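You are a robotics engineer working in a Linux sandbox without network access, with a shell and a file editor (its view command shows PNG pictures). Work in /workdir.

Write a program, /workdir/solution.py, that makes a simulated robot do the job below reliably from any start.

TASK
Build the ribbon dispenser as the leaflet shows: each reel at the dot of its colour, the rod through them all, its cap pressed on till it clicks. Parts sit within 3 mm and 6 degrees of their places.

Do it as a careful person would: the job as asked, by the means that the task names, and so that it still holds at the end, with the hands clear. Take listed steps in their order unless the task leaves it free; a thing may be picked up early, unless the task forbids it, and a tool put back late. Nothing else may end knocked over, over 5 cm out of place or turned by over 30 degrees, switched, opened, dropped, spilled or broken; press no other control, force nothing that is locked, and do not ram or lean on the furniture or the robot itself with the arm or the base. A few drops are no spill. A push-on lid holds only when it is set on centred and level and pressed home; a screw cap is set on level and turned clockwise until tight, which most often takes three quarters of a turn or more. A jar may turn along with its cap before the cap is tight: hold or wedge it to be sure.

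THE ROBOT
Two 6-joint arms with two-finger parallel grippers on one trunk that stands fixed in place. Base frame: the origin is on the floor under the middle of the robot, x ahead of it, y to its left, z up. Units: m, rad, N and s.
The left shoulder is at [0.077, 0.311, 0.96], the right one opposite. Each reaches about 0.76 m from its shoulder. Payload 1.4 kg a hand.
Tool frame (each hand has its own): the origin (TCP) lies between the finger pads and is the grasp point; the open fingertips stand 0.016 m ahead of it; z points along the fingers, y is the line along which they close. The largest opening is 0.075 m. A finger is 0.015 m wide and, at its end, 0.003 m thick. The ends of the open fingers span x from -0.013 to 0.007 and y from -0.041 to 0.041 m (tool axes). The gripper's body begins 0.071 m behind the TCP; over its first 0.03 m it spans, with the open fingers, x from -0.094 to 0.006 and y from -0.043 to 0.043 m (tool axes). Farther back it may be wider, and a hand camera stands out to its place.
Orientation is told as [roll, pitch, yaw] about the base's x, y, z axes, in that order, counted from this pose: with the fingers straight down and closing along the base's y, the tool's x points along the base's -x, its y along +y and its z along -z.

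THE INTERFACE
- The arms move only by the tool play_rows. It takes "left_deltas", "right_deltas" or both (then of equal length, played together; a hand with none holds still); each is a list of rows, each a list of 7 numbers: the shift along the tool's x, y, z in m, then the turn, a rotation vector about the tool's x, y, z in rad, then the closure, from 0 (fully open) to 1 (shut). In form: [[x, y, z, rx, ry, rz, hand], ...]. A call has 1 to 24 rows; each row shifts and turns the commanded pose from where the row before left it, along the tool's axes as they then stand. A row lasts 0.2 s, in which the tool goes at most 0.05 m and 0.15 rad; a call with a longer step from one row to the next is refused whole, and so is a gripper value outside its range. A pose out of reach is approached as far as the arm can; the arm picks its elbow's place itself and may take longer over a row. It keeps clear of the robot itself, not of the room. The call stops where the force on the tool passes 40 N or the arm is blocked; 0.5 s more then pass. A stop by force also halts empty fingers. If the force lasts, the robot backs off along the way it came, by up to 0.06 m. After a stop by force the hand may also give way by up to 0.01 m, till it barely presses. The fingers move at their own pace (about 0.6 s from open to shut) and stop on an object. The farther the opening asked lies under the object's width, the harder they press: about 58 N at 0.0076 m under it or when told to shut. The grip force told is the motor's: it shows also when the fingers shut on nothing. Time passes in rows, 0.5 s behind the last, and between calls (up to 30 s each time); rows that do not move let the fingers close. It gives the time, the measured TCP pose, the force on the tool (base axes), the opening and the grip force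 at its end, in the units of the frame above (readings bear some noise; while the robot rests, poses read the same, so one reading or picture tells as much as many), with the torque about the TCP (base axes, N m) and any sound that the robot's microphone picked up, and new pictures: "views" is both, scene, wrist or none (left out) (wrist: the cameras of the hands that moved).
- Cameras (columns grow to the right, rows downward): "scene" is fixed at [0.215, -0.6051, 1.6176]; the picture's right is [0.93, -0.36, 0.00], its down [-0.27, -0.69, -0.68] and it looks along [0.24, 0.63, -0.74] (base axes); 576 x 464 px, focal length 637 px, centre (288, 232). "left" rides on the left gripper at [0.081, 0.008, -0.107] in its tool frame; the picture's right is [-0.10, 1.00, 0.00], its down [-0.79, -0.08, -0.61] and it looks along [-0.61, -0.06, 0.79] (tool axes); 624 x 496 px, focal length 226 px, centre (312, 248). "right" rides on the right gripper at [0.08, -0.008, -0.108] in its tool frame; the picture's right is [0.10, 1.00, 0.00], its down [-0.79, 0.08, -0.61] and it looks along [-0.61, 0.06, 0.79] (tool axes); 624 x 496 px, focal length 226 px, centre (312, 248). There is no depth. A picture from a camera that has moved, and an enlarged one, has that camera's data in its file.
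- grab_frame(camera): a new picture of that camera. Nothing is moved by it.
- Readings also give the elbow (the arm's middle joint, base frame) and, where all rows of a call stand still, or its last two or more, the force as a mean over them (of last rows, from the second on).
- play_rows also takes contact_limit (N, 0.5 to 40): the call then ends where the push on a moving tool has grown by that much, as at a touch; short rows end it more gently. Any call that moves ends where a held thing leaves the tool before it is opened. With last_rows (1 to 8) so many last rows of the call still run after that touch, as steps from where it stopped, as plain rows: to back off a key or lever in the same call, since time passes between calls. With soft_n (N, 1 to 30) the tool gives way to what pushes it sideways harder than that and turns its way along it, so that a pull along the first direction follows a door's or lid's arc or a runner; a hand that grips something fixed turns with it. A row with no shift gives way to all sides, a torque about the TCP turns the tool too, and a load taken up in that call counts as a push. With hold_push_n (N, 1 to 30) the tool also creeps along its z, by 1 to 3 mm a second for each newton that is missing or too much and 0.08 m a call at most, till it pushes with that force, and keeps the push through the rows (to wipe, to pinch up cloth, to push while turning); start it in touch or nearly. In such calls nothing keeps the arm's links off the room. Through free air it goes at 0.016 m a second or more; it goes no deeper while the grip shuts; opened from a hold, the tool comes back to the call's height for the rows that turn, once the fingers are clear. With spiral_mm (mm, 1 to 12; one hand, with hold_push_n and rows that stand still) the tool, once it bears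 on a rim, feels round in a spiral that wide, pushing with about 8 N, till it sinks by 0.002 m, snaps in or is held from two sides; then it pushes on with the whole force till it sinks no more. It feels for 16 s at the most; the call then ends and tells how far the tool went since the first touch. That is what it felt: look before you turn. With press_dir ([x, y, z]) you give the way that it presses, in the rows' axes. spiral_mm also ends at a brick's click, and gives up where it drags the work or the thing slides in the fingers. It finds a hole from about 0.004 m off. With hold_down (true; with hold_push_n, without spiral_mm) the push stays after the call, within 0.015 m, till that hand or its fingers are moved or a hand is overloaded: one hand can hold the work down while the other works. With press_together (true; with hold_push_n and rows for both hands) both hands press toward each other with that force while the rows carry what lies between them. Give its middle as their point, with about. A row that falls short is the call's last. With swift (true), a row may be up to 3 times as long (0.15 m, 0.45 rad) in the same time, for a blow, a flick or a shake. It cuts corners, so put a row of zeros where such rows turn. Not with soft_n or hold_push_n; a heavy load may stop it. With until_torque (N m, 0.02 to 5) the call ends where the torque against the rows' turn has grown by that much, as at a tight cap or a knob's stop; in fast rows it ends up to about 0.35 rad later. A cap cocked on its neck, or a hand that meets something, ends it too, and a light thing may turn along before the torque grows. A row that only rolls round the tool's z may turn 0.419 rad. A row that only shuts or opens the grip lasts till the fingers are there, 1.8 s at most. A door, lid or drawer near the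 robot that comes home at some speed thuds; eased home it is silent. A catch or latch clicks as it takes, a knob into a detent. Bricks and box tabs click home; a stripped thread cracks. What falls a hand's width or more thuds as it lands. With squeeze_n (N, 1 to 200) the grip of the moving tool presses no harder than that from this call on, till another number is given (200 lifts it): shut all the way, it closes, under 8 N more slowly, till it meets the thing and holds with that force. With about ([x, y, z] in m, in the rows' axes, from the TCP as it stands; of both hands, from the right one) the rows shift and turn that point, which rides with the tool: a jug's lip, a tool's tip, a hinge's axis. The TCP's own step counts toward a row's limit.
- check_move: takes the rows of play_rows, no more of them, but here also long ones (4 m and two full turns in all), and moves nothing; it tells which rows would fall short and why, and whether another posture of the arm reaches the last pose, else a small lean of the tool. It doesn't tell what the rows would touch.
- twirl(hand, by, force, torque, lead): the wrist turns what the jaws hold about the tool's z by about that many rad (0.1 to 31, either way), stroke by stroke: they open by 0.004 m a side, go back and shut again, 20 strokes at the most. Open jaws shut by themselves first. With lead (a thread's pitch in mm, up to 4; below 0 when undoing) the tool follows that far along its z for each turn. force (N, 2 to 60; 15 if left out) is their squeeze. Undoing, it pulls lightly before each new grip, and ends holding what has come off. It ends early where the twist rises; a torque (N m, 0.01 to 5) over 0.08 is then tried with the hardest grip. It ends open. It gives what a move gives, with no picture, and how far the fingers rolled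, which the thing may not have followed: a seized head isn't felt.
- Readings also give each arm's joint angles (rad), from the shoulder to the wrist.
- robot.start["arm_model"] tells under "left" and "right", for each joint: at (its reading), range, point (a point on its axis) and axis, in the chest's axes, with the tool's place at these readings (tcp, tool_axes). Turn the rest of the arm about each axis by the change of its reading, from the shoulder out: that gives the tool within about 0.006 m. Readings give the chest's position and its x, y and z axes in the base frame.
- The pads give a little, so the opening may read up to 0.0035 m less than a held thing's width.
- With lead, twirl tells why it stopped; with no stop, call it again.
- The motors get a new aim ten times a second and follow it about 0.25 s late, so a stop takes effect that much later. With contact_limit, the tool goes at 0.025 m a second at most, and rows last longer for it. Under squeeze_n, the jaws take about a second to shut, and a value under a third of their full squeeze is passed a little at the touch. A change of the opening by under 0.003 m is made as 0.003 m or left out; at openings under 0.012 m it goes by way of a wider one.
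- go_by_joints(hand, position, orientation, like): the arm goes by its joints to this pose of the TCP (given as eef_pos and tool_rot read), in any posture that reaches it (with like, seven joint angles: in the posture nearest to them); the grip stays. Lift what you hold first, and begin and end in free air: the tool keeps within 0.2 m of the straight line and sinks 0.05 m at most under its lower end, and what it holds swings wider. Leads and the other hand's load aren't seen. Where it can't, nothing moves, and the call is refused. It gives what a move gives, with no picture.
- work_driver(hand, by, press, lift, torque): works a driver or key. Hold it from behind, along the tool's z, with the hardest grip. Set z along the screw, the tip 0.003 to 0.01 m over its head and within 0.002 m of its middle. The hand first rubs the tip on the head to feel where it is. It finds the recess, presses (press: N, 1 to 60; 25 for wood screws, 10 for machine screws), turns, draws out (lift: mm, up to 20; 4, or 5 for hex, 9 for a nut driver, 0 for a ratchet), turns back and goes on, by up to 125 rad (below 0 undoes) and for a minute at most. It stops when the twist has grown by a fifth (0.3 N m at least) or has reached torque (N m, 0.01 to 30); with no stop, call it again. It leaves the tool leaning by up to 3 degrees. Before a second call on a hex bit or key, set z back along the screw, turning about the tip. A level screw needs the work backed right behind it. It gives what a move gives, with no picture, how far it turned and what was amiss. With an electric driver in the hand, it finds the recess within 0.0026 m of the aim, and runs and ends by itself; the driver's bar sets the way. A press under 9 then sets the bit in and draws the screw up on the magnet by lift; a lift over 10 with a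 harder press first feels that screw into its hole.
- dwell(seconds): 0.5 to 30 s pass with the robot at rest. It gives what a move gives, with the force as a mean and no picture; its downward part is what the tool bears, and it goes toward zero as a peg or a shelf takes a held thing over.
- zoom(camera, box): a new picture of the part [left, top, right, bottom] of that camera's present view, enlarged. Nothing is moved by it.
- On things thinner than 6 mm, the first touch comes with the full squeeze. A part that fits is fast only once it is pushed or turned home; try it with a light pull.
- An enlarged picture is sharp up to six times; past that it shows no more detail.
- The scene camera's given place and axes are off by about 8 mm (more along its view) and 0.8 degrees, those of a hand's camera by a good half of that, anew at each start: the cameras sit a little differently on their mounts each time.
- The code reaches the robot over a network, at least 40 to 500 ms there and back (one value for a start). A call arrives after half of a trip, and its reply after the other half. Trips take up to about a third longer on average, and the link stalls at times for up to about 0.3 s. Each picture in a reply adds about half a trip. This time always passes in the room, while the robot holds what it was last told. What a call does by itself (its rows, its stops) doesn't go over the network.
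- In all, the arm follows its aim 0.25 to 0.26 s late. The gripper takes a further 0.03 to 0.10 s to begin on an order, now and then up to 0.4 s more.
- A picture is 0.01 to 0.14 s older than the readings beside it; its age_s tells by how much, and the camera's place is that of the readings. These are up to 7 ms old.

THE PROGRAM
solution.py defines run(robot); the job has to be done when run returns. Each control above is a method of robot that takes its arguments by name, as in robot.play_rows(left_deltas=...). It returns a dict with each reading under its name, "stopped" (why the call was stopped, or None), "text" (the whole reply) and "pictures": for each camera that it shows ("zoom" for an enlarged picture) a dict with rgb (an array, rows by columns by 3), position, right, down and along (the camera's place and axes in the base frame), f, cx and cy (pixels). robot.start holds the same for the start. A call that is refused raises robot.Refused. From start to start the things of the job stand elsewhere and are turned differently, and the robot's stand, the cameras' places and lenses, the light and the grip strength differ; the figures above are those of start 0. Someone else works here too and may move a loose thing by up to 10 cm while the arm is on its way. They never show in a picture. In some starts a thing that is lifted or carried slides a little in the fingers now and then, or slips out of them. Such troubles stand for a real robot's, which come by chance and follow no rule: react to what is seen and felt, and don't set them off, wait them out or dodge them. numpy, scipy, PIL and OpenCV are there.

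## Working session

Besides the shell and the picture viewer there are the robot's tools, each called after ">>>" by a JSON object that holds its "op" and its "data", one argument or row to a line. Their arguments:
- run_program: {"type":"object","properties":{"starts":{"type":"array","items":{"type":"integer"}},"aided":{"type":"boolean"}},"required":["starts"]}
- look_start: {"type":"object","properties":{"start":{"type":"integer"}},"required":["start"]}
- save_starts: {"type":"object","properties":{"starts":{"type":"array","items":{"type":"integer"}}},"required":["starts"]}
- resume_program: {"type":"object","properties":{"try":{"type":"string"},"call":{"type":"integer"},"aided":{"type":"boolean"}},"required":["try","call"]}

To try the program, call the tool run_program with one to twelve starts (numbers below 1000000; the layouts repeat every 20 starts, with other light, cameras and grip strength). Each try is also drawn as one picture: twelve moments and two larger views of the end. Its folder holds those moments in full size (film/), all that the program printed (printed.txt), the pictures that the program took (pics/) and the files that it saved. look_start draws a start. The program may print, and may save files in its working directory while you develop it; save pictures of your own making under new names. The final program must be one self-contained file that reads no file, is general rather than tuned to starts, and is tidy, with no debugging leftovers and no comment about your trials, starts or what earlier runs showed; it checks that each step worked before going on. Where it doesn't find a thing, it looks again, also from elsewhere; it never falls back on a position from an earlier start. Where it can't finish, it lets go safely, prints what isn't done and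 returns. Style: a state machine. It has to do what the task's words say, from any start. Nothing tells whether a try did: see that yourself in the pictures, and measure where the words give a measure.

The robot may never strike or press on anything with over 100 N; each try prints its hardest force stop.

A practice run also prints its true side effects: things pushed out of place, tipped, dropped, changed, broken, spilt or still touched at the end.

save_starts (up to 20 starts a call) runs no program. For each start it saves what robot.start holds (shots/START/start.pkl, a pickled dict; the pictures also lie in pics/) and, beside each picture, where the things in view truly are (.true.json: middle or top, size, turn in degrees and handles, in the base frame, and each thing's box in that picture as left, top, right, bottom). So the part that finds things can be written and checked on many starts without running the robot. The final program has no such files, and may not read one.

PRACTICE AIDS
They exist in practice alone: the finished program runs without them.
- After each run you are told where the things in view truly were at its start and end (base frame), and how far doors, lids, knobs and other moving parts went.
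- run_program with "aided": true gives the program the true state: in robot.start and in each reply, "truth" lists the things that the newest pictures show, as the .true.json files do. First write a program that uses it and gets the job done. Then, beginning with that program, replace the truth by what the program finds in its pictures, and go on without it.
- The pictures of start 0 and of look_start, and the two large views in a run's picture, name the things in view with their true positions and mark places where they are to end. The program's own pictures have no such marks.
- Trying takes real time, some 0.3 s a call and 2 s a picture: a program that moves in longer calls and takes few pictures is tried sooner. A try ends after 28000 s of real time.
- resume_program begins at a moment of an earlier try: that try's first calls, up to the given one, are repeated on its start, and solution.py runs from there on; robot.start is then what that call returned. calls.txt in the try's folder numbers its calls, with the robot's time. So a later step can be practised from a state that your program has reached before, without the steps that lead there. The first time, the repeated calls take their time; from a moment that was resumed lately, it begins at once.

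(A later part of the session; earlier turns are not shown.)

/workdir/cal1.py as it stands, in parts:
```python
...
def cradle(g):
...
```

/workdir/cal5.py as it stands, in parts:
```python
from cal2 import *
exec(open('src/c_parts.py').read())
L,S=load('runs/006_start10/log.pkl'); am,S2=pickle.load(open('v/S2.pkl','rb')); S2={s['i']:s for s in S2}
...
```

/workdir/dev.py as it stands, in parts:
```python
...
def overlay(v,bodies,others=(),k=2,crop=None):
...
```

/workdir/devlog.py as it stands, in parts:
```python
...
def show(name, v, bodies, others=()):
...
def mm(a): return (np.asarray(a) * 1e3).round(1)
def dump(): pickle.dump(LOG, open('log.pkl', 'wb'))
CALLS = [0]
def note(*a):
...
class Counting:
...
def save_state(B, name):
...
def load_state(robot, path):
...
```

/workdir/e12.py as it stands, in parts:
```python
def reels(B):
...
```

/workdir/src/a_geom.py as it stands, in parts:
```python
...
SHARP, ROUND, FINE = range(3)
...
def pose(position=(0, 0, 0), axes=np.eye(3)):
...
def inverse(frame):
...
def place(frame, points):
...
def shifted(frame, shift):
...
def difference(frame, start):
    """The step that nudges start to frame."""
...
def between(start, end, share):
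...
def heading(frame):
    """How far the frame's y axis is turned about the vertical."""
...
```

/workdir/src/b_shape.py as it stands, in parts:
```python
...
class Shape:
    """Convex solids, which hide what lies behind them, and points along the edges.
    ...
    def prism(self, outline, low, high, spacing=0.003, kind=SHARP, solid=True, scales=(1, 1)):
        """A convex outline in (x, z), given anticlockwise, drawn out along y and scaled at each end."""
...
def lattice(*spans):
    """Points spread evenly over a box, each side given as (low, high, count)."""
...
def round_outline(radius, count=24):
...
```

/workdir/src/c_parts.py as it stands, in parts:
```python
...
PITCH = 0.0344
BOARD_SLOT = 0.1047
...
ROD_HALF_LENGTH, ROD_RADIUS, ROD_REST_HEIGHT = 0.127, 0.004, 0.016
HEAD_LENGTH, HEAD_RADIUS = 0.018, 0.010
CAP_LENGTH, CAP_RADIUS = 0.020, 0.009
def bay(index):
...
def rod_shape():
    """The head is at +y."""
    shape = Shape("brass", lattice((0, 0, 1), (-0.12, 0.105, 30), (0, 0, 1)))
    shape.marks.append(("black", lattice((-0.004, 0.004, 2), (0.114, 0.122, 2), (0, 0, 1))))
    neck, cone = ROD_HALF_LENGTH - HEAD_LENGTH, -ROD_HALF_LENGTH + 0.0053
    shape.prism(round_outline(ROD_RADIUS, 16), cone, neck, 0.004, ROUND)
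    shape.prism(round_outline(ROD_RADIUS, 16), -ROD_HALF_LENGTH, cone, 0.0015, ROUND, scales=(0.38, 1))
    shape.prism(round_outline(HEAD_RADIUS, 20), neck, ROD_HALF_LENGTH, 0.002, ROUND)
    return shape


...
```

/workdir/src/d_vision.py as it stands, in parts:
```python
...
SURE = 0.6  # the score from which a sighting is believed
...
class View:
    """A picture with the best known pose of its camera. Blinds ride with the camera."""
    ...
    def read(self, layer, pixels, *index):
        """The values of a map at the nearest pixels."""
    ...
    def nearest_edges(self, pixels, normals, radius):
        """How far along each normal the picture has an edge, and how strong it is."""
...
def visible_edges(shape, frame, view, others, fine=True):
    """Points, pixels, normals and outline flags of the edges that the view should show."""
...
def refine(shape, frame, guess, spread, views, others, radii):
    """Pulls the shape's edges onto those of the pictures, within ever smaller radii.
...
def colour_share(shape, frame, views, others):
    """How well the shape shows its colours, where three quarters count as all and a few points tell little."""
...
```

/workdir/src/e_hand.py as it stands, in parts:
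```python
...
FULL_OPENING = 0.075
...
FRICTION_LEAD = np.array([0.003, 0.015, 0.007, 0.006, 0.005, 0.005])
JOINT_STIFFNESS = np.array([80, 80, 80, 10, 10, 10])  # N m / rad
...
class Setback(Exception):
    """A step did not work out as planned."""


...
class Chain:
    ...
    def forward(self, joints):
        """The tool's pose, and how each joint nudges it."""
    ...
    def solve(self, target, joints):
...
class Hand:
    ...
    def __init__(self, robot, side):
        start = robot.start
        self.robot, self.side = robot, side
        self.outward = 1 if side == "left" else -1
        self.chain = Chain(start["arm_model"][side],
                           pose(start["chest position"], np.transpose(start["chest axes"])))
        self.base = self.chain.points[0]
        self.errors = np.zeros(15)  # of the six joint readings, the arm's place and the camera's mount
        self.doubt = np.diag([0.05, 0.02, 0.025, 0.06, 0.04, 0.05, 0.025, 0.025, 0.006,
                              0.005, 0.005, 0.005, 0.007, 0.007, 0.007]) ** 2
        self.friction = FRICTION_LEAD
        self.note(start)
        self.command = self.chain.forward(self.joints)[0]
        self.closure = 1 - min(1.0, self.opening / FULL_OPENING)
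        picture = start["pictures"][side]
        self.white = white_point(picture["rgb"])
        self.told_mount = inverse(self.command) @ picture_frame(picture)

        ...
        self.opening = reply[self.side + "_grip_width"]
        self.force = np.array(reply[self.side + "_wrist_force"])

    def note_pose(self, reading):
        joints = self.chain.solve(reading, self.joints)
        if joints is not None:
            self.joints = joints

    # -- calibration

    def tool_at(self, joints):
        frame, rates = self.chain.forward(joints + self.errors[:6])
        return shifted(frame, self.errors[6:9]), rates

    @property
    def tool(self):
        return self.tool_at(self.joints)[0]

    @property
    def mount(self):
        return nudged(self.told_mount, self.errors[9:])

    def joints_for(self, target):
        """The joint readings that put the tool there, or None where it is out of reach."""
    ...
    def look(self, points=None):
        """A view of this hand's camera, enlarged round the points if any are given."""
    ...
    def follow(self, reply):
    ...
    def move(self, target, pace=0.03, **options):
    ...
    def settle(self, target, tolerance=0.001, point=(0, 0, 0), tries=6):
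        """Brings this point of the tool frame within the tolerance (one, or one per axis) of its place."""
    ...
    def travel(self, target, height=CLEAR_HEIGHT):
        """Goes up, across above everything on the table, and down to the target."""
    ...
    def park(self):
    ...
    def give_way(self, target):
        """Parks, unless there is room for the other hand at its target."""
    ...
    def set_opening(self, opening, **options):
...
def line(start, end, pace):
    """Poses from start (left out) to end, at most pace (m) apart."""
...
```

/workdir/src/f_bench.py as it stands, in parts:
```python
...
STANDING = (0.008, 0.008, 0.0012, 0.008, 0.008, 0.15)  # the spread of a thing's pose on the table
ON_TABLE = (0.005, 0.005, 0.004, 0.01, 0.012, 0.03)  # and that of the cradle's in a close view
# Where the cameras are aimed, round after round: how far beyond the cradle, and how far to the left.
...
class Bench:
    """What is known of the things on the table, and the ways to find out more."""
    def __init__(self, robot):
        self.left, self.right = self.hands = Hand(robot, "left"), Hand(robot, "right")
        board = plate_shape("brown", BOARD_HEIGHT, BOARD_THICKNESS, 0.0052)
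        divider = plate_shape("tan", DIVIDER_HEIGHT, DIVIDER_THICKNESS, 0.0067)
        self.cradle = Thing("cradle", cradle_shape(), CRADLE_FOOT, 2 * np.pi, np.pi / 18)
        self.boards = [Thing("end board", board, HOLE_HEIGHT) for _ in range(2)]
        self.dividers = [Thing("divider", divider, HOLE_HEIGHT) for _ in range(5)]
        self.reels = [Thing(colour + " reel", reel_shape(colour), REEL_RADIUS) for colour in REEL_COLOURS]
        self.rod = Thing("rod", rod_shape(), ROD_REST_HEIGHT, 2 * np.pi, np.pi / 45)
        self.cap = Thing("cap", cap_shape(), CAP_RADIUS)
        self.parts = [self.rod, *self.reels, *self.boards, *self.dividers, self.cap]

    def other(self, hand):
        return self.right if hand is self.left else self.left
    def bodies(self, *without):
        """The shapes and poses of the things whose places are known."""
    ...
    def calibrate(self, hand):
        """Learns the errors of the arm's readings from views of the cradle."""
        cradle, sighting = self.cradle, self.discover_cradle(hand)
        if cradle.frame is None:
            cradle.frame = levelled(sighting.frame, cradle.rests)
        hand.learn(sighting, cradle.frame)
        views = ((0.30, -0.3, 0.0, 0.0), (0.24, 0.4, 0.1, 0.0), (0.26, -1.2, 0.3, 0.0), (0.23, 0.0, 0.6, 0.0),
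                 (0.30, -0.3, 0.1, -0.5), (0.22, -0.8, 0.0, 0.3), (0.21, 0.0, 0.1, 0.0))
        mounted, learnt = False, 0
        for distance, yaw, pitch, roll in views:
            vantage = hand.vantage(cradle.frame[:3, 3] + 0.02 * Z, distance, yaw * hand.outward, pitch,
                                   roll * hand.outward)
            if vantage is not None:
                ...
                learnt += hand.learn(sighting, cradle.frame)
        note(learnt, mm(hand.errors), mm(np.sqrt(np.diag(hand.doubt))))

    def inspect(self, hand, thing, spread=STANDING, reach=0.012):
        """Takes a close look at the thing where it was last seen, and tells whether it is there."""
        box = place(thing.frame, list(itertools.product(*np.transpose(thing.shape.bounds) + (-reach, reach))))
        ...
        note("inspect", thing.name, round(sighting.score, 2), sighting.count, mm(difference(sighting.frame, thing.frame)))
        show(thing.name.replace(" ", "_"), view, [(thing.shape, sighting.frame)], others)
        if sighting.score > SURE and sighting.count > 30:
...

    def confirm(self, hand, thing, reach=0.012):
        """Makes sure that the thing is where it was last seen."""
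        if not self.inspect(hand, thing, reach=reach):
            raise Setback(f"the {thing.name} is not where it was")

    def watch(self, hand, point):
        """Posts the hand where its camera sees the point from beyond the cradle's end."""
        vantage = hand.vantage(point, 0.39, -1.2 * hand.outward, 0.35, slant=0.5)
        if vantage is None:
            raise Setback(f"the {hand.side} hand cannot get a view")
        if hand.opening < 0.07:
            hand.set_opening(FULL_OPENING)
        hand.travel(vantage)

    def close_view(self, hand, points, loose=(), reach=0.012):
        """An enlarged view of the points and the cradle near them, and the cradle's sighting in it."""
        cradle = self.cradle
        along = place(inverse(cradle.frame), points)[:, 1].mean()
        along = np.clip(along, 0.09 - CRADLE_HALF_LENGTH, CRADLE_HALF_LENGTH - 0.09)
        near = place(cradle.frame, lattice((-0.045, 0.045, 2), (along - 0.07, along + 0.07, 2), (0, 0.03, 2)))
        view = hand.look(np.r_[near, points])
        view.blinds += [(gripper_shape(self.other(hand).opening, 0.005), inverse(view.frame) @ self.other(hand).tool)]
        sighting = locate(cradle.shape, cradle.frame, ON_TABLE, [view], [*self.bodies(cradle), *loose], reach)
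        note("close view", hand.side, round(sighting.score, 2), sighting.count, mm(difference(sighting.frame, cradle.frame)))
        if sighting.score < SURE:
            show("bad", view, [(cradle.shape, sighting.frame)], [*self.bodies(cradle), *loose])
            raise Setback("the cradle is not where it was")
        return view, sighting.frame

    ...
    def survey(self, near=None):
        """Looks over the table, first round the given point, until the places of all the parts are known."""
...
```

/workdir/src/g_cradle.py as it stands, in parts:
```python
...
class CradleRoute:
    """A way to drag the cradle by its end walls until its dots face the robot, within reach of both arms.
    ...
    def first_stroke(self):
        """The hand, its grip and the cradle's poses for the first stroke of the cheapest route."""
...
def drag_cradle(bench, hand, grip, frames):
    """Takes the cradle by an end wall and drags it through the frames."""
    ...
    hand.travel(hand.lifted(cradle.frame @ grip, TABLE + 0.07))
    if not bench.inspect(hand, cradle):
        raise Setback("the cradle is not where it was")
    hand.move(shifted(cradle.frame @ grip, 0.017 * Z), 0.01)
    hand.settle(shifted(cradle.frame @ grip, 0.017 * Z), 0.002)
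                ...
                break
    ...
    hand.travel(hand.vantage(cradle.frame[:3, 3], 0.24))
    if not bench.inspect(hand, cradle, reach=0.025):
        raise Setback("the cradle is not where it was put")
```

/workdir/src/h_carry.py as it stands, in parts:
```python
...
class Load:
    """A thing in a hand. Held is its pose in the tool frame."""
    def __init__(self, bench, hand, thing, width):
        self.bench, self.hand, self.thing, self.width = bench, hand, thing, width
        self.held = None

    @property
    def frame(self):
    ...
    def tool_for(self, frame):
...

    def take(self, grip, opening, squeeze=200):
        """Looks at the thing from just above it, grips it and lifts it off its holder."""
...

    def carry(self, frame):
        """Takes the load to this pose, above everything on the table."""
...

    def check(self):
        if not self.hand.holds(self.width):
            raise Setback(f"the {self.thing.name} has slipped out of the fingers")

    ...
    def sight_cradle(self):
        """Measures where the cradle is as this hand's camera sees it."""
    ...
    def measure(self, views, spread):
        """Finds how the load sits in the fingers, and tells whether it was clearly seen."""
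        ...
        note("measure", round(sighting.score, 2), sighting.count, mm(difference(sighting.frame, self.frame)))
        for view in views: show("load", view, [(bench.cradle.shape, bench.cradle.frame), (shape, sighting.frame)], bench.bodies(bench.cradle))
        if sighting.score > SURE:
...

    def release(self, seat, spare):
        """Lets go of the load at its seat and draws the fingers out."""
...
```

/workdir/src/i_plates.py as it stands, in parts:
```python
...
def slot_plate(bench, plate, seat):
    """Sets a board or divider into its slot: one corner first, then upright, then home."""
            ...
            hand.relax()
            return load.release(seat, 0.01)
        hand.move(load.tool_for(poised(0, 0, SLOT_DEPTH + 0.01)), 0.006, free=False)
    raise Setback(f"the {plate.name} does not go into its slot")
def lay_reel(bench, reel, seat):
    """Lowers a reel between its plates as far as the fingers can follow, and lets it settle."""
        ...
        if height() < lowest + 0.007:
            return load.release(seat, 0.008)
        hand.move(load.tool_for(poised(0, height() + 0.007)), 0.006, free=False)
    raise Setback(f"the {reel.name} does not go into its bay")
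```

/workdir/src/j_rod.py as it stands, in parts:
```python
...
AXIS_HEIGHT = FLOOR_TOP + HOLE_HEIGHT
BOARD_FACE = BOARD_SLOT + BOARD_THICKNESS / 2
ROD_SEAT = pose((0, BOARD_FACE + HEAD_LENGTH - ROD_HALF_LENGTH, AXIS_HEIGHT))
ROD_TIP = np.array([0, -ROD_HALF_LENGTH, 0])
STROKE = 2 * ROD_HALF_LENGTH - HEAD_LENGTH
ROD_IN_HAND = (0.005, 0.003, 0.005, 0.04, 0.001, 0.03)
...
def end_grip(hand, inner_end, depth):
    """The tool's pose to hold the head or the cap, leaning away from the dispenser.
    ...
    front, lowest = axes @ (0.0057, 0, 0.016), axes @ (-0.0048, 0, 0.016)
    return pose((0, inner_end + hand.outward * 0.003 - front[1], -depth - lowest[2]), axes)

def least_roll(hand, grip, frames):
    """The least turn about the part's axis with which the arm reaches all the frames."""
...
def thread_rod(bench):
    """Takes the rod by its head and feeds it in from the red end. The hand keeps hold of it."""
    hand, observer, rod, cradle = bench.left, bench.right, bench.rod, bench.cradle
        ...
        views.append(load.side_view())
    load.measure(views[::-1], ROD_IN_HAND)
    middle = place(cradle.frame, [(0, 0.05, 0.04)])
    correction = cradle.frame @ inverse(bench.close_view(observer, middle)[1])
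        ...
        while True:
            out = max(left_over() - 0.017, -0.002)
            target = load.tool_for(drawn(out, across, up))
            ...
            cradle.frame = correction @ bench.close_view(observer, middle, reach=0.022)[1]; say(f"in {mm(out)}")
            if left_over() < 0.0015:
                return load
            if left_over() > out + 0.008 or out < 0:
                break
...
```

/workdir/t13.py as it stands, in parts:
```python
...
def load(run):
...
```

View /workdir/v/b.png

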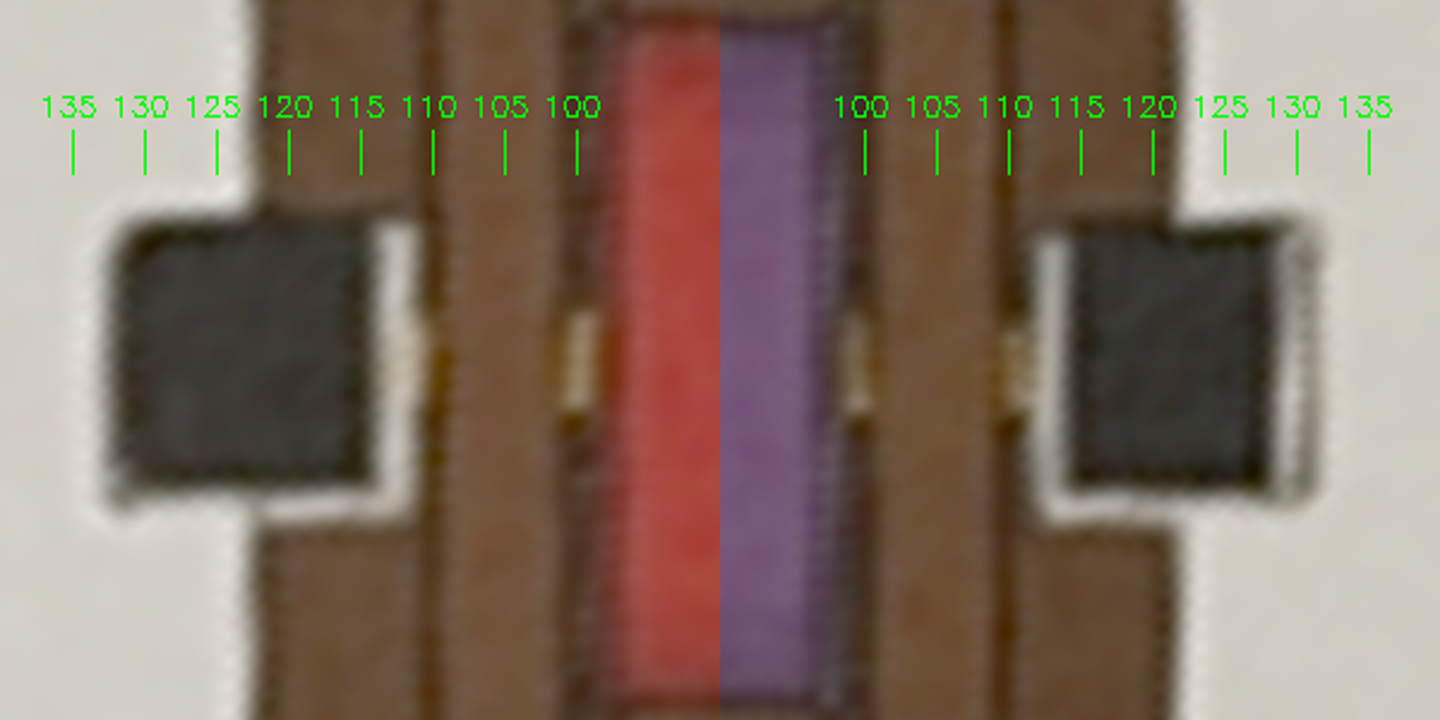

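```bash
cd /workdir && ls runs/026_start3/pics | tail -4; python3 - <<'EOF'
import cv2,glob,json,numpy as np
fs=sorted(glob.glob('runs/026_start3/pics/*zoom*.png'))[-2:]
ims=[]
for f in fs:
    im=cv2.imread(f); print(f,im.shape,json.load(open(f[:-4]+'.json')))
    im=im[290:490,210:410]; im=(255*(im/255.)**0.5).astype(np.uint8); im=cv2.resize(im,None,fx=4,fy=4,interpolation=cv2.INTER_CUBIC)
    for k in range(0,200,10): cv2.line(im,(0,k*4),(8,k*4),(0,255,0)); cv2.putText(im,str(k),(10,k*4+4),0,0.35,(0,255,0)); cv2.line(im,(k*4,0),(k*4,8),(0,255,0))
    ims.append(im)
cv2.imwrite('v/a.png',np.hstack(ims))
EOF
```

```text
618_zoom.json
618_zoom.png
621_zoom.json
621_zoom.png
runs/026_start3/pics/618_zoom.png (496, 624, 3) {'position': [0.4309, 0.1335, 0.9639], 'right': [-0.993, 0.0962, -0.0691], 'down': [0.0876, 0.9891, 0.1186], 'along': [0.0798, 0.1116, -0.9905], 'f': 879.6, 'cx': 315.3, 'cy': 431.1, 'age_s': 0.024}
runs/026_start3/pics/621_zoom.png (496, 624, 3) {'position': [0.4266, -0.1013, 0.9674], 'right': [0.9951, 0.0712, 0.0685], 'down': [0.0659, -0.9949, 0.0759], 'along': [0.0735, -0.071, -0.9948], 'f': 832.0, 'cx': 294.9, 'cy': 433.5, 'age_s': 0.025}
```

View /workdir/v/a.png

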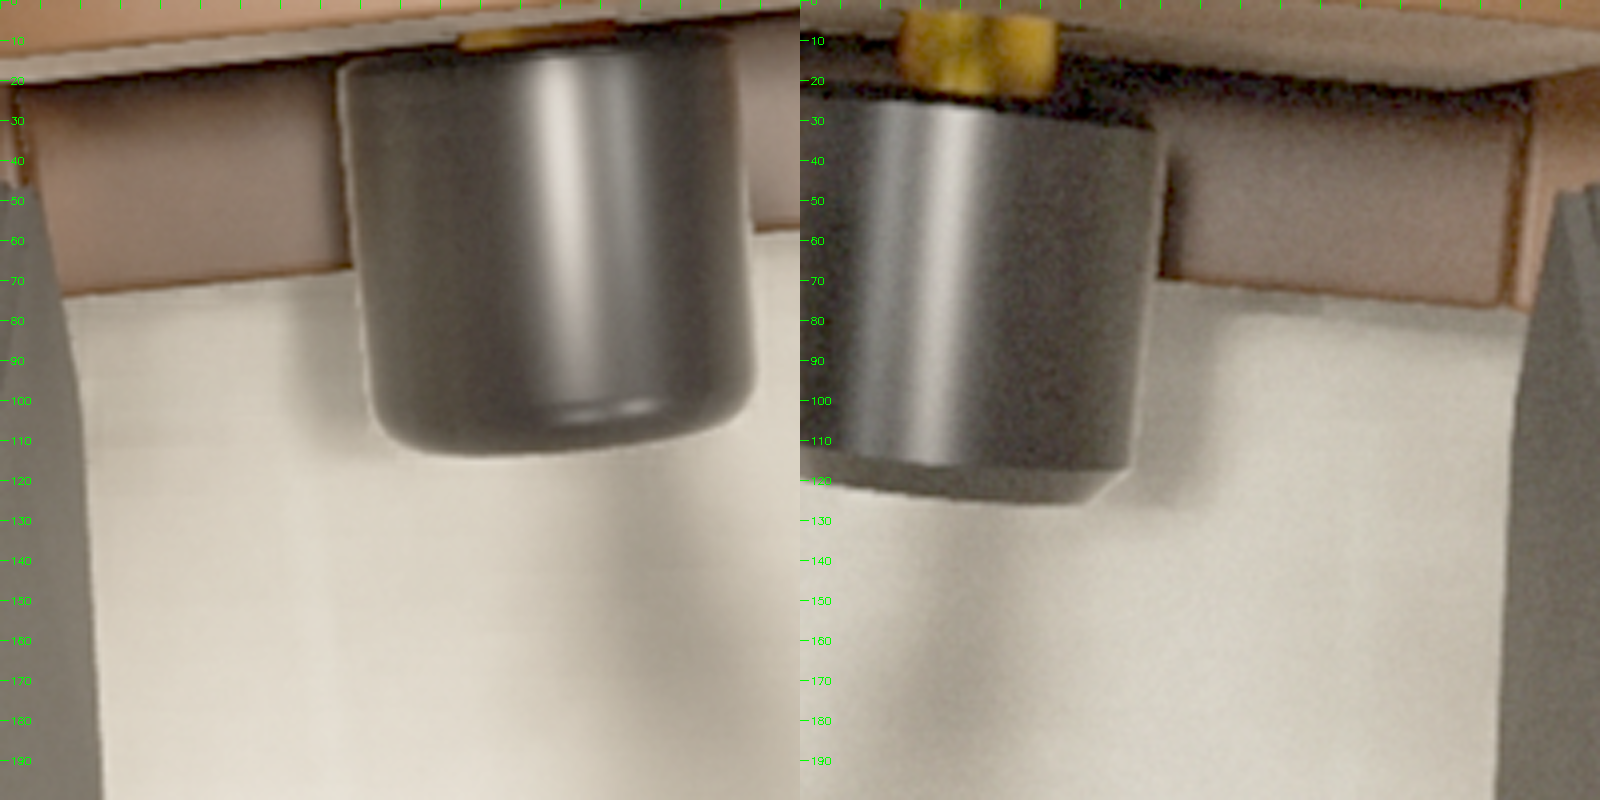

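```bash
cd /workdir
python3 - <<'EOF'
p='src/c_parts.py'; s=open(p).read()
s=s.replace("HEAD_LENGTH, HEAD_RADIUS = 0.018, 0.010","HEAD_LENGTH, HEAD_RADIUS = 0.020, 0.010")
s=s.replace("""    shape.prism(round_outline(HEAD_RADIUS, 20), neck, ROD_HALF_LENGTH, 0.002, ROUND)
""","""    shape.prism(round_outline(HEAD_RADIUS, 20), neck, ROD_HALF_LENGTH - 0.0016, 0.002, ROUND)
    shape.prism(round_outline(HEAD_RADIUS, 20), ROD_HALF_LENGTH - 0.0016, ROD_HALF_LENGTH, 0.002, ROUND,
                scales=(1, 0.84))
""")
open(p,'w').write(s)
p='src/j_rod.py'; s=open(p).read()
s=s.replace("ROD_SEAT = pose((0, BOARD_FACE + HEAD_LENGTH - ROD_HALF_LENGTH, AXIS_HEIGHT))","END_GAP = 0.0025  # between each board and the head or the cap\nROD_SEAT = pose((0, BOARD_FACE + END_GAP + HEAD_LENGTH - ROD_HALF_LENGTH, AXIS_HEIGHT))")
s=s.replace("STROKE = 2 * ROD_HALF_LENGTH - HEAD_LENGTH","STROKE = 2 * ROD_HALF_LENGTH - HEAD_LENGTH - END_GAP")
s=s.replace("hand.outward * 0.003 - front[1]","hand.outward * 0.002 - front[1]")
open(p,'w').write(s)
EOF
cat >> devlog.py <<'EOF'
_locate = locate
LAST = [None]
def _bare(o): return {k: v for k, v in o.__dict__.items() if k not in ('edges', 'colour_maps', 'image', 'blinds')}
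def locate(*a, **k):
    LAST[0] = (a, k); return _locate(*a, **k)
def keep(tag):
    a, k = LAST[0]; others = a[4] if len(a) > 4 else k.get('others', ()); reach = a[5] if len(a) > 5 else k.get('reach', 0)
    pickle.dump(dict(shape=_bare(a[0]), guess=a[1], spread=a[2], views=[(_bare(v), [(_bare(s), f) for s, f in v.blinds]) for v in a[3]],
                     others=[(_bare(s), f) for s, f in others], reach=reach), open(f'keep{CALLS[0]:04d}_{tag}.pkl', 'wb'))
EOF
cat >> dev.py <<'EOF'
def keep(*a): pass
def unkeep(path):
    d=pickle.load(open(path,'rb'))
    def sh(x): s=Shape.__new__(Shape); s.__dict__.update(x); return s
    vs=[View(dict(rgb=v['rgb'],f=v['focal'],cx=v['centre'][0]+.5,cy=v['centre'][1]+.5),v['frame'],v['white'],[(sh(s),f) for s,f in b]) for v,b in d['views']]
    return sh(d['shape']),d['guess'],d['spread'],vs,[(sh(s),f) for s,f in d['others']],d['reach']
EOF
python3 - <<'EOF'
p='/workdir/src/h_carry.py'; s=open(p).read()
s=s.replace("""        for view in views: show("load",""","""        if sighting.score < 0.7: keep("measure")
        for view in views: show("load",""")
open(p,'w').write(s)
p='/workdir/src/f_bench.py'; s=open(p).read()
s=s.replace("""            show("bad",""","""            keep("close")
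            show("bad",""")
s=s.replace("""        show(thing.name.replace(" ", "_"), view,""","""        if sighting.score < 0.7: keep("inspect")
        show(thing.name.replace(" ", "_"), view,""")
open(p,'w').write(s)
EOF
cat > e15.py <<'EOF'
def run(robot):
    robot=Counting(robot); B=load_state(robot,'/workdir/runs/020_start3/state_reels.pkl'); L,R=B.hands
    m=Load.measure
    def m2(self,*a):
        self.cradle0=B.cradle.frame; r=m(self,*a); keep('rod'); note('believed rod',mm(self.frame[:3,3]-B.cradle.frame[:3,3]),mm(B.cradle.frame[:3,3]),heading(B.cradle.frame)); raise SystemExit
    Load.measure=m2
    try: thread_rod(B)
    except SystemExit: pass
EOF
./build.sh e15.py
```

```text
(no output)
```

>>> {"op": "resume_program", "data": {
  "try": "020_start3",
  "call": 428
}}

```text
start 3: the program ran to its end; ended at 768 s after 22 calls; force stops 0; side effects: ribbon dispenser rod is still touched; picture: runs/027_start3/film.png
truly, at the start (base frame, m): dispenser cradle middle [0.531, 0.042, 0.755], turned 55.0 degrees; end board middle [0.54, 0.24, 0.773], turned -90.0 degrees; end board middle [0.54, -0.14, 0.773], turned -90.0 degrees; divider middle [0.355, -0.14, 0.767], turned -90.0 degrees; divider middle [0.355, -0.195, 0.767], turned -90.0 degrees; divider middle [0.355, -0.25, 0.767], turned -90.0 degrees; divider middle [0.45, -0.17, 0.767], turned -90.0 degrees; divider middle [0.45, -0.225, 0.767], turned -90.0 degrees; red satin reel middle [0.45, 0.302, 0.765], turned 180.0 degrees; orange satin reel middle [0.355, 0.24, 0.765], turned 180.0 degrees; yellow satin reel middle [0.45, 0.364, 0.765], turned 180.0 degrees; green satin reel middle [0.355, 0.364, 0.765], turned 180.0 degrees; blue satin reel middle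 [0.45, 0.24, 0.765], turned 180.0 degrees; purple satin reel middle [0.355, 0.302, 0.765], turned 180.0 degrees; reel rod middle [0.355, 0.055, 0.756], turned -90.0 degrees; rod cap middle [0.54, -0.23, 0.749], turned 90.0 degrees
truly, at the end (base frame, m): dispenser cradle middle [0.435, 0.024, 0.755], turned -91.0 degrees; end board middle [0.438, 0.128, 0.787], turned -91.0 degrees; end board middle [0.433, -0.08, 0.787], turned -91.0 degrees; divider middle [0.434, -0.044, 0.781], turned -91.0 degrees; divider middle [0.435, -0.01, 0.781], turned -91.0 degrees; divider middle [0.435, 0.024, 0.781], turned -91.0 degrees; divider middle [0.436, 0.059, 0.781], turned -91.0 degrees; divider middle [0.437, 0.093, 0.781], turned -91.0 degrees; red satin reel middle [0.437, 0.111, 0.783], turned 179.0 degrees; orange satin reel middle [0.437, 0.077, 0.782], turned -180.0 degrees; yellow satin reel middle [0.436, 0.042, 0.783], turned 179.0 degrees; green satin reel middle [0.435, 0.008, 0.782], turned 179.0 degrees; blue satin reel middle [0.434, -0.025, 0.783], turned 179.0 degrees; purple satin reel middle [0.433, -0.064, 0.782], turned 179.0 degrees; reel rod middle [0.444, 0.284, 0.781], turned 142.0 degrees; rod cap middle [0.54, -0.23, 0.749], turned 90.0 degrees
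```

```bash
cd /workdir && cat runs/027_start3/notes.txt; cat > t18.py <<'EOF'
from dev import *
sh,g,sp,vs,ot,reach=unkeep(glob.glob('runs/027_start3/keep*rod.pkl')[0])
s=locate(sh,g,sp,vs,ot,reach); print(s.score,s.count,mm(difference(s.frame,g)),'colour',colour_share(sh,s.frame,vs,ot))
for v in vs:
    s1=refine(sh,s.frame,g,sp,[v],ot,(3,2,1.5,1.2)); print(' single',s1.score,s1.count,mm(difference(s1.frame,g)),colour_share(sh,s1.frame,[v],ot))
    P,px,n,o=visible_edges(sh,s.frame,v,ot); off,st=v.nearest_edges(px,n,2.0); print(v.focal,v.scale,np.round(off[::4],1))
ims=[overlay(v,[(sh,s.frame)],ot,k=3,crop=(290,240,620,490)) for v in vs]
cv2.imwrite('v/a.png',np.hstack(ims))
EOF
python3 t18.py
```

```text
[432] inspect rod 0.87 149 [-0.6  0.6 -0.9 -0.2  0.3 -0.7]
[436] taken [-0.3 -0.1 -0.3 -0.6  0.4 -5.9] [ 0.4  0.  -0.   0.  -1.7 -0.9] 0.019
[448] close view right 0.92 315 [  0.8   2.8   0.3   5.5 -13.1   1.3]
[450] close view right 0.83 261 [ 0.7  0.7 -0.3  3.2 -1.9  3.3]
[450] measure 0.92 238 [ 3.2 -0.5 -0.9  4.8 -0.1 10.2]
[450] believed rod [  4.4 261.1  39.1] [418.   23.2 742.6] -0.004817466305184397
0.9201680672268907 238 [ 3.2 -0.5 -0.9  4.8 -0.1 10.2] colour 1.0
 single 0.9861111111111112 72 [ 3.1 -0.2 -0.4  9.6 -0.2 10.5] 1.0
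419.0 1.4483160726929172 [-1.  -0.7 -0.7 -0.5 -0.5 -0.4 -0.4 -0.3 -0.6 -0.5 -0.6 -0.6 -0.5 -0.5 -0.5 -0.5 -1.3  1. ]
 single 0.9096385542168675 166 [ 2.1 -1.2 -0.2  2.8 -0.1  8.2] 1.0
489.2 1.5893765663778205 [-0.3 -0.1 -0.  -0.4 -0.4 -0.5 -0.4 -0.3 -0.2 -0.2 -0.2 -0.1 -0.3 -1.5 -3.  -0.3 -0.2 -0.3 -0.3 -0.3 -0.3 -0.3 -0.3 -0.3 -0.3 -0.3 -0.1 -0.2 -0.2  0.9 -0.3 -0.3 -1.4 -0.4 -0.5 -0.1  0.3  0.5 -0.8
 -0.6 -0.5 -0.4]
```

View /workdir/v/a.png

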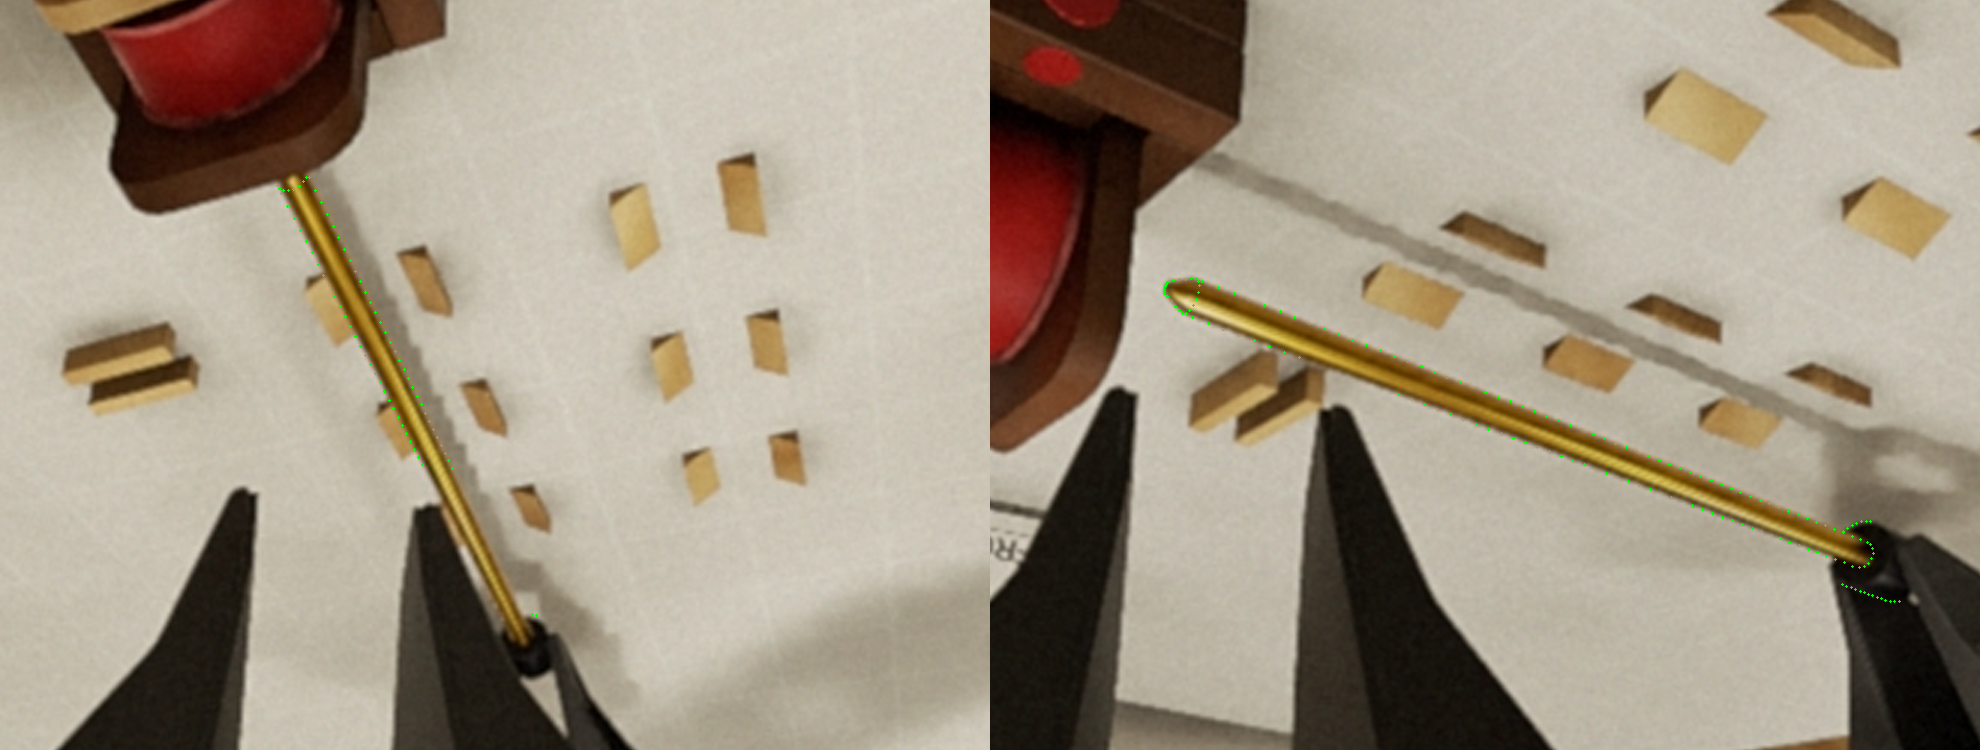

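```bash
cd /workdir && python3 - <<'EOF'
p='src/f_bench.py'; s=open(p).read()
s=s.replace('''ON_TABLE = (''','''SEATED = (0.002, 0.003, 0.002, 0.04, 0.03, 0.03)  # that of a fitted part's in the cradle
ON_TABLE = (''')
s=s.replace('''        self.parts = [self.rod, *self.reels, *self.boards, *self.dividers, self.cap]
''','''        self.parts = [self.rod, *self.reels, *self.boards, *self.dividers, self.cap]
        self.loads = []
''')
s=s.replace('''        note(learnt, mm(hand.errors), mm(np.sqrt(np.diag(hand.doubt))))
''','''        note(learnt, mm(hand.errors), mm(np.sqrt(np.diag(hand.doubt))))
        if not mounted or learnt < 4:
            raise Setback(f"the views of the {hand.side} hand do not agree")
''')
a=s.index('    def confirm('); b=s.index('    def watch(')
s=s[:a]+'''    def confirm(self, hand, thing, reach=0.012):
        """Makes sure that a loose thing is where it was last seen."""
        if not self.inspect(hand, thing, reach=reach):
            raise Setback(f"the {thing.name} is not where it was", thing)

    def offset(self, thing, view):
        """How far a fitted part lies from its seat, in the cradle's axes, or None if it isn't seen there."""
        seat = self.cradle.frame @ thing.seat
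        sighting = locate(thing.shape, seat, SEATED, [view], self.bodies(thing), 0.004)
        note("   offset", thing.name, round(sighting.score, 2), sighting.count, mm(difference(inverse(self.cradle.frame) @ sighting.frame, thing.seat)))
        if sighting.score > SURE and sighting.count > 15:
            return difference(inverse(self.cradle.frame) @ sighting.frame, thing.seat)
        keep("offset")
        return None

    def examine(self, hand, thing, point=(0, 0, 0), tolerance=0.005):
        """Makes sure, by a look at this point of it, that a part sits in its seat, and gives its offset."""
        round_it = place(self.cradle.frame @ thing.seat @ pose(point), lattice(*[(-0.03, 0.03, 2)] * 3))
        view, self.cradle.frame = self.close_view(hand, round_it)
        offset = self.offset(thing, view)
        if offset is None or np.linalg.norm(offset[:3]) > tolerance:
            show("unseated", view, [(thing.shape, self.cradle.frame @ thing.seat)], self.bodies(thing))
            raise Setback(f"the {thing.name} does not sit right")
        return offset

'''+s[b:]
s=s.replace('''            raise Setback("the cradle is not where it was")''','''            raise Setback("the cradle is not where it was", cradle)''')
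open(p,'w').write(s)

p='src/e_hand.py'; s=open(p).read()
s=s.replace('''    """A step did not work out as planned."""
''','''    """A step did not work out as planned. Lost is a thing that has to be looked for anew."""

    def __init__(self, message, lost=None):
        super().__init__(message)
        self.lost = lost
''')
a=s.index('        self.errors = np.zeros(15)'); b=s.index('        self.friction = FRICTION_LEAD')
s=s[:a]+'        self.forget_calibration()\n'+s[b:]
s=s.replace('''    # -- calibration

''','''    # -- calibration

    def forget_calibration(self):
        self.errors = np.zeros(15)  # of the six joint readings, the arm's place and the camera's mount
        self.doubt = np.diag([0.05, 0.02, 0.025, 0.06, 0.04, 0.05, 0.025, 0.025, 0.006,
                              0.005, 0.005, 0.005, 0.007, 0.007, 0.007]) ** 2

''')
open(p,'w').write(s)

p='src/g_cradle.py'; s=open(p).read()
s=s.replace('''    if not bench.inspect(hand, cradle):
        raise Setback("the cradle is not where it was")
''','''    bench.confirm(hand, cradle)
''').replace('''    if not bench.inspect(hand, cradle, reach=0.025):
        raise Setback("the cradle is not where it was put")
''','''    bench.confirm(hand, cradle, reach=0.025)
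''')
open(p,'w').write(s)

p='src/h_carry.py'; s=open(p).read()
a=s.index('    def take('); b=s.index('    def carry(')
s=s[:a]+'''    def approach(self, grip, opening):
        """Brings the open fingers just above the thing, and tells how far they are from the grip."""
        hand, thing = self.hand, self.thing
        rise = Z * (place(thing.frame, thing.shape.bounds)[:, 2].max() + 0.028 - (thing.frame @ grip)[2, 3])
        self.bench.other(hand).give_way(thing.frame @ grip)
        hand.set_opening(opening)
        hand.travel(shifted(thing.frame @ grip, rise))
        return rise

    def grasp(self, grip, rise, squeeze=200):
        """Lowers the fingers round the thing and grips it."""
        hand, thing = self.hand, self.thing
        hand.move(shifted(thing.frame @ grip, rise), 0.01)
        hand.settle(shifted(thing.frame @ grip, rise), 0.002, tries=3)
        hand.move(thing.frame @ grip, 0.008)
        hand.settle(thing.frame @ grip, 0.002, tries=3)
        before = hand.tool
        if not hand.grip(self.width, squeeze):
            raise Setback(f"the {thing.name} is not between the fingers", thing)
        offset = difference(inverse(before) @ thing.frame, inverse(grip))
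        note("taken", mm(offset), mm(difference(hand.tool, before)), hand.opening)
        self.held = shifted(inverse(grip), offset[:3] * (1, 0, 1))
        self.origin = thing.frame
        self.bench.loads.append(self)

    def take(self, grip, opening, squeeze=200):
        """Looks at a loose thing from just above it, grips it and lifts it off its holder."""
        rise = self.approach(grip, opening)
        self.bench.confirm(self.hand, self.thing)
        self.grasp(grip, rise, squeeze)
        self.thing.frame = None
        self.hand.move(shifted(self.hand.tool, 0.015 * Z), 0.005)
        self.check()

'''+s[b:]
s=s.replace('''            raise Setback(f"the {self.thing.name} has slipped out of the fingers")''','''            self.bench.loads.remove(self)
            raise Setback(f"the {self.thing.name} has slipped out of the fingers", self.thing)''')
a=s.index('    def release(')
s=s[:a]+'''    def release(self, spare, seat=None):
        """Lets go of the load, at its seat if one is given, and draws the fingers out."""
        hand, thing = self.hand, self.thing
        thing.frame, thing.seat = self.frame, seat
        hand.set_opening(min(FULL_OPENING, self.width + spare))
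        self.bench.loads.remove(self)
        hand.move(shifted(hand.tool, 0.035 * Z), 0.01)
'''
s=s.replace("        self.held = None\n","        self.held = self.origin = None\n")
open(p,'w').write(s)

p='src/i_plates.py'; s=open(p).read()
s=s.replace("            return load.release(seat, 0.01)\n","            load.release(0.01, seat)\n            return bench.examine(hand, plate)\n")
s=s.replace("            return load.release(seat, 0.008)\n","            load.release(0.008, seat)\n            return bench.examine(hand, reel)\n")
open(p,'w').write(s)

p='src/j_rod.py'; s=open(p).read()
s=s.replace(' from the red end. The hand keeps hold of it."""',' from the red end."""')
s=s.replace("out = max(left_over() - 0.017, -0.002)","out = max(left_over() - 0.017, -0.001)")
s=s.replace('''            if left_over() < 0.0015:
                return load
''','''            if left_over() < 0.002:
                load.release(0.016, ROD_SEAT)
                return bench.examine(hand, rod, -ROD_TIP)
''')
s=s.replace('''    load.measure(views[::-1], ROD_IN_HAND)
''','''    if not load.measure(views[::-1], ROD_IN_HAND):
        raise Setback("the rod is not clearly seen in the hand")
''')
open(p,'w').write(s)
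EOF
cat > src/k_cap.py <<'EOF'


# ---------------------------------------------------------------- the cap

CAP_SEAT = pose((0, -BOARD_FACE - END_GAP - CAP_LENGTH / 2, AXIS_HEIGHT))
CAP_IN_HAND = (0.0005, 0.003, 0.002, 0.02, 0.001, 0.01)
# Where the cap is aimed from try to try: across the cradle and upward.
CAP_AIMS = ((0, -1), (0, 1), (0, -3), (2, -1), (-2, -1), (0, 3))
HARDEST_PRESS = 34.0


class Push:
    """Lets a soft arm push along a line through its load without bending away from it."""

    def __init__(self, load, point, direction):
        self.hand, self.direction = load.hand, direction
        self.point = pose(place(load.held, point))
        self.target = self.hand.tool @ self.point
        self.bias = np.zeros(6)

    @property
    def advance(self):
        return self.direction @ difference(self.hand.tool @ self.point, self.target)[:3]

    def rows(self, force):
        """Rows after which each joint's command leads by just the torque that the force needs."""
        hand = self.hand
        tool, rates = hand.tool_at(hand.joints)
        rates[:3] += np.cross(rates[3:].T, tool[:3, :3] @ self.point[:3, 3]).T
        error = difference(shifted(self.target, self.advance * self.direction), tool @ self.point)
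        note("    ", hand.side, mm(self.advance), mm(error), hand.force, hand.opening)
        self.bias += np.linalg.solve(rates, error * np.repeat((0.1, 0.4), 3))
        lead = np.linalg.solve(rates, error) + self.bias + force * self.direction @ rates[:3] / JOINT_STIFFNESS
        start, end = hand.command, hand.chain.forward(hand.joints + lead)[0]
        return hand.rows([between(start, end, share) for share in (0.25, 0.5, 0.75, 1.0)])


def press_home(bench, rod, cap):
    """Presses the cap and the rod's head toward each other, ever harder, and tells whether it clicked."""
    along = bench.cradle.frame[:3, 1]
    pushes = Push(rod, -ROD_TIP, -along), Push(cap, np.zeros(3), along)

    def press(force):
        note("force", force)
        reply = rod.hand.robot.play_rows(**{push.hand.side + "_deltas": push.rows(force) for push in pushes})
        for push in pushes:
            push.hand.follow(reply)
        return reply

    clicked = False
    for force in np.arange(4.0, HARDEST_PRESS + 1, 3.0):
        reply = press(force)
        clicked = any(sound in str(reply.get("heard")) for sound in ("snap", "click"))
        if reply["stopped"]:
            return clicked
        if clicked or max(push.advance for push in pushes) > 0.012 + 0.0004 * force:
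            break
    for eased in np.linspace(force, 0, int(force / 7) + 2)[1:]:
        press(eased)
    return clicked


def hold_head(bench):
    """Grips the head of the threaded rod."""
    hand, rod = bench.left, bench.rod
    load = Load(bench, hand, rod, 2 * HEAD_RADIUS)
    rod.frame = bench.cradle.frame @ ROD_SEAT
    grip = end_grip(hand, ROD_HALF_LENGTH - HEAD_LENGTH, 0.006)
    grip = least_roll(hand, grip, [rod.frame, shifted(rod.frame, 0.04 * Z)]) @ grip
    rise = load.approach(grip, 2 * HEAD_RADIUS + 0.016)
    offset = bench.examine(hand, rod, -ROD_TIP)
    rod.frame = bench.cradle.frame @ shifted(ROD_SEAT, offset[:3] * (1, 1, 0) - 0.001 * Z)
    load.grasp(grip, rise)
    return load


def fit_cap(bench):
    """Slides the cap onto the rod's tip, presses it home against the other hand and centres the rod."""
    hand, cap, cradle = bench.right, bench.cap, bench.cradle
    load = Load(bench, hand, cap, 2 * CAP_RADIUS)
    grip = end_grip(hand, CAP_LENGTH / 2, 0.0055)
    first = least_roll(hand, grip, [cap.frame, shifted(cap.frame, 0.04 * Z)])
    roll = least_roll(hand, grip, [cradle.frame @ CAP_SEAT @ pose(-out * Y) for out in (0, 0.04)])

    def poised(out, across=0.0, up=-0.001):
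        return load.tool_for(cradle.frame @ CAP_SEAT @ pose((across, -out, up)) @ roll)

    def left_over():
        load.check()
        load.measure([load.sight_cradle()], CAP_IN_HAND)
        note("cap at", mm(place(inverse(cradle.frame @ CAP_SEAT), load.frame[:3, 3])), hand.force)
        return -place(inverse(cradle.frame @ CAP_SEAT), load.frame[:3, 3])[1]

    rod = hold_head(bench)
    load.take(first @ grip, 2 * CAP_RADIUS + 0.016)
    load.held = load.held @ first
    load.carry(cradle.frame @ CAP_SEAT @ pose(-0.028 * Y) @ roll)
    for aim in np.array(CAP_AIMS) / 1000:
        left_over()
        hand.move(poised(0.017, *aim), 0.008)
        hand.settle(poised(0.017, *aim), (0.001, 0.002, 0.001), load.held[:3, 3])
        for out in (0.007, -0.001):
            hand.move(poised(out, *aim), 0.005, free=False)
        if left_over() < 0.0075 and press_home(bench, rod, load):
            break
        hand.move(poised(0.02), 0.006, free=False)
    else:
        raise Setback("the cap does not click")
    rod.release(0.016, ROD_SEAT)
    for _ in range(4):
        if abs(left_over()) < 0.0008:
            break
        hand.move(between(hand.tool, poised(0), 0.8), 0.005)
    load.release(0.016, CAP_SEAT)
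    bench.examine(hand, cap, tolerance=0.003)
EOF
cat > src/y_job.py <<'EOF'


# ---------------------------------------------------------------- the job

def seat_at(y):
    return pose((0, y, AXIS_HEIGHT))


class Job:
    """The state machine. Each state is a method that returns the next state."""

    def __init__(self, robot):
        self.bench = Bench(robot)

    def calibrate(self):
        bench = self.bench
        bench.cradle.frame = None
        for hand in bench.hands:
            hand.forget_calibration()
            hand.park()
        for hand in (bench.right, bench.left):
            bench.other(hand).park()
            bench.calibrate(hand)
        return self.find_parts

    def find_parts(self):
        self.bench.survey()
        return self.turn_cradle

    def turn_cradle(self):
        route = CradleRoute(self.bench)
        error = difference(self.bench.cradle.frame, route.frame(route.goal))
        note("cradle off", mm(error))
        if np.linalg.norm(error[:2]) < 0.015 and abs(error[5]) < 0.08:
            return self.fit_boards
        drag_cradle(self.bench, *route.first_stroke())
        return self.turn_cradle

    def fit_next(self, things, places, order):
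        """Slots one more of these plates into the first free place, and tells whether there was one."""
        taken = [thing.seat[1, 3] for thing in things if thing.seat is not None]
        loose = [thing for thing in things if thing.seat is None]
        if loose:
            slot_plate(self.bench, min(loose, key=lambda thing: thing.frame[:2, 3] @ order),
                       seat_at(next(y for y in places if y not in taken)))
        return bool(loose)

    def fit_boards(self):
        busy = self.fit_next(self.bench.boards, (BOARD_SLOT, -BOARD_SLOT), (0, -1))
        return self.fit_boards if busy else self.fit_dividers

    def fit_dividers(self):
        busy = self.fit_next(self.bench.dividers, PITCH * np.arange(-2, 3), (1, -0.3))
        return self.fit_dividers if busy else self.fit_reels

    def fit_reels(self):
        loose = [reel for reel in self.bench.reels if reel.seat is None]
        if not loose:
            return self.fit_rod
        reel = min(loose, key=lambda reel: reel.frame[:2, 3] @ (1, 0.3))
        lay_reel(self.bench, reel, seat_at(bay(self.bench.reels.index(reel))))
        return self.fit_reels

    def fit_rod(self):
        if self.bench.rod.seat is None:
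            thread_rod(self.bench)
        return self.fit_cap

    def fit_cap(self):
        if self.bench.cap.seat is None:
            fit_cap(self.bench)
        return self.finish

    def finish(self):
        for hand in self.bench.hands:
            hand.park()
EOF
cat > e20.py <<'EOF'
def run(robot):
    robot=Counting(robot); job=Job(robot); state=job.calibrate; t0=time.time(); last=None
    while state:
        note('=====',state.__name__, round(time.time()-t0))
        if state.__name__!=last and last and not job.bench.loads: save_state(job.bench,state.__name__)
        last=state.__name__
        try: state=state()
        except Setback as e:
            print(last,CALLS[0],e); note('SETBACK',e); save_state(job.bench,'setback')
            cv2.imwrite('setback_scene.jpg',robot.grab_frame(camera='scene')['pictures']['scene']['rgb'][...,::-1])
            for h in job.bench.hands: show('setback',h.look(),[])
            return
    print('done',CALLS[0],round(time.time()-t0))
EOF
./build.sh e20.py
```

```text
(no output)
```

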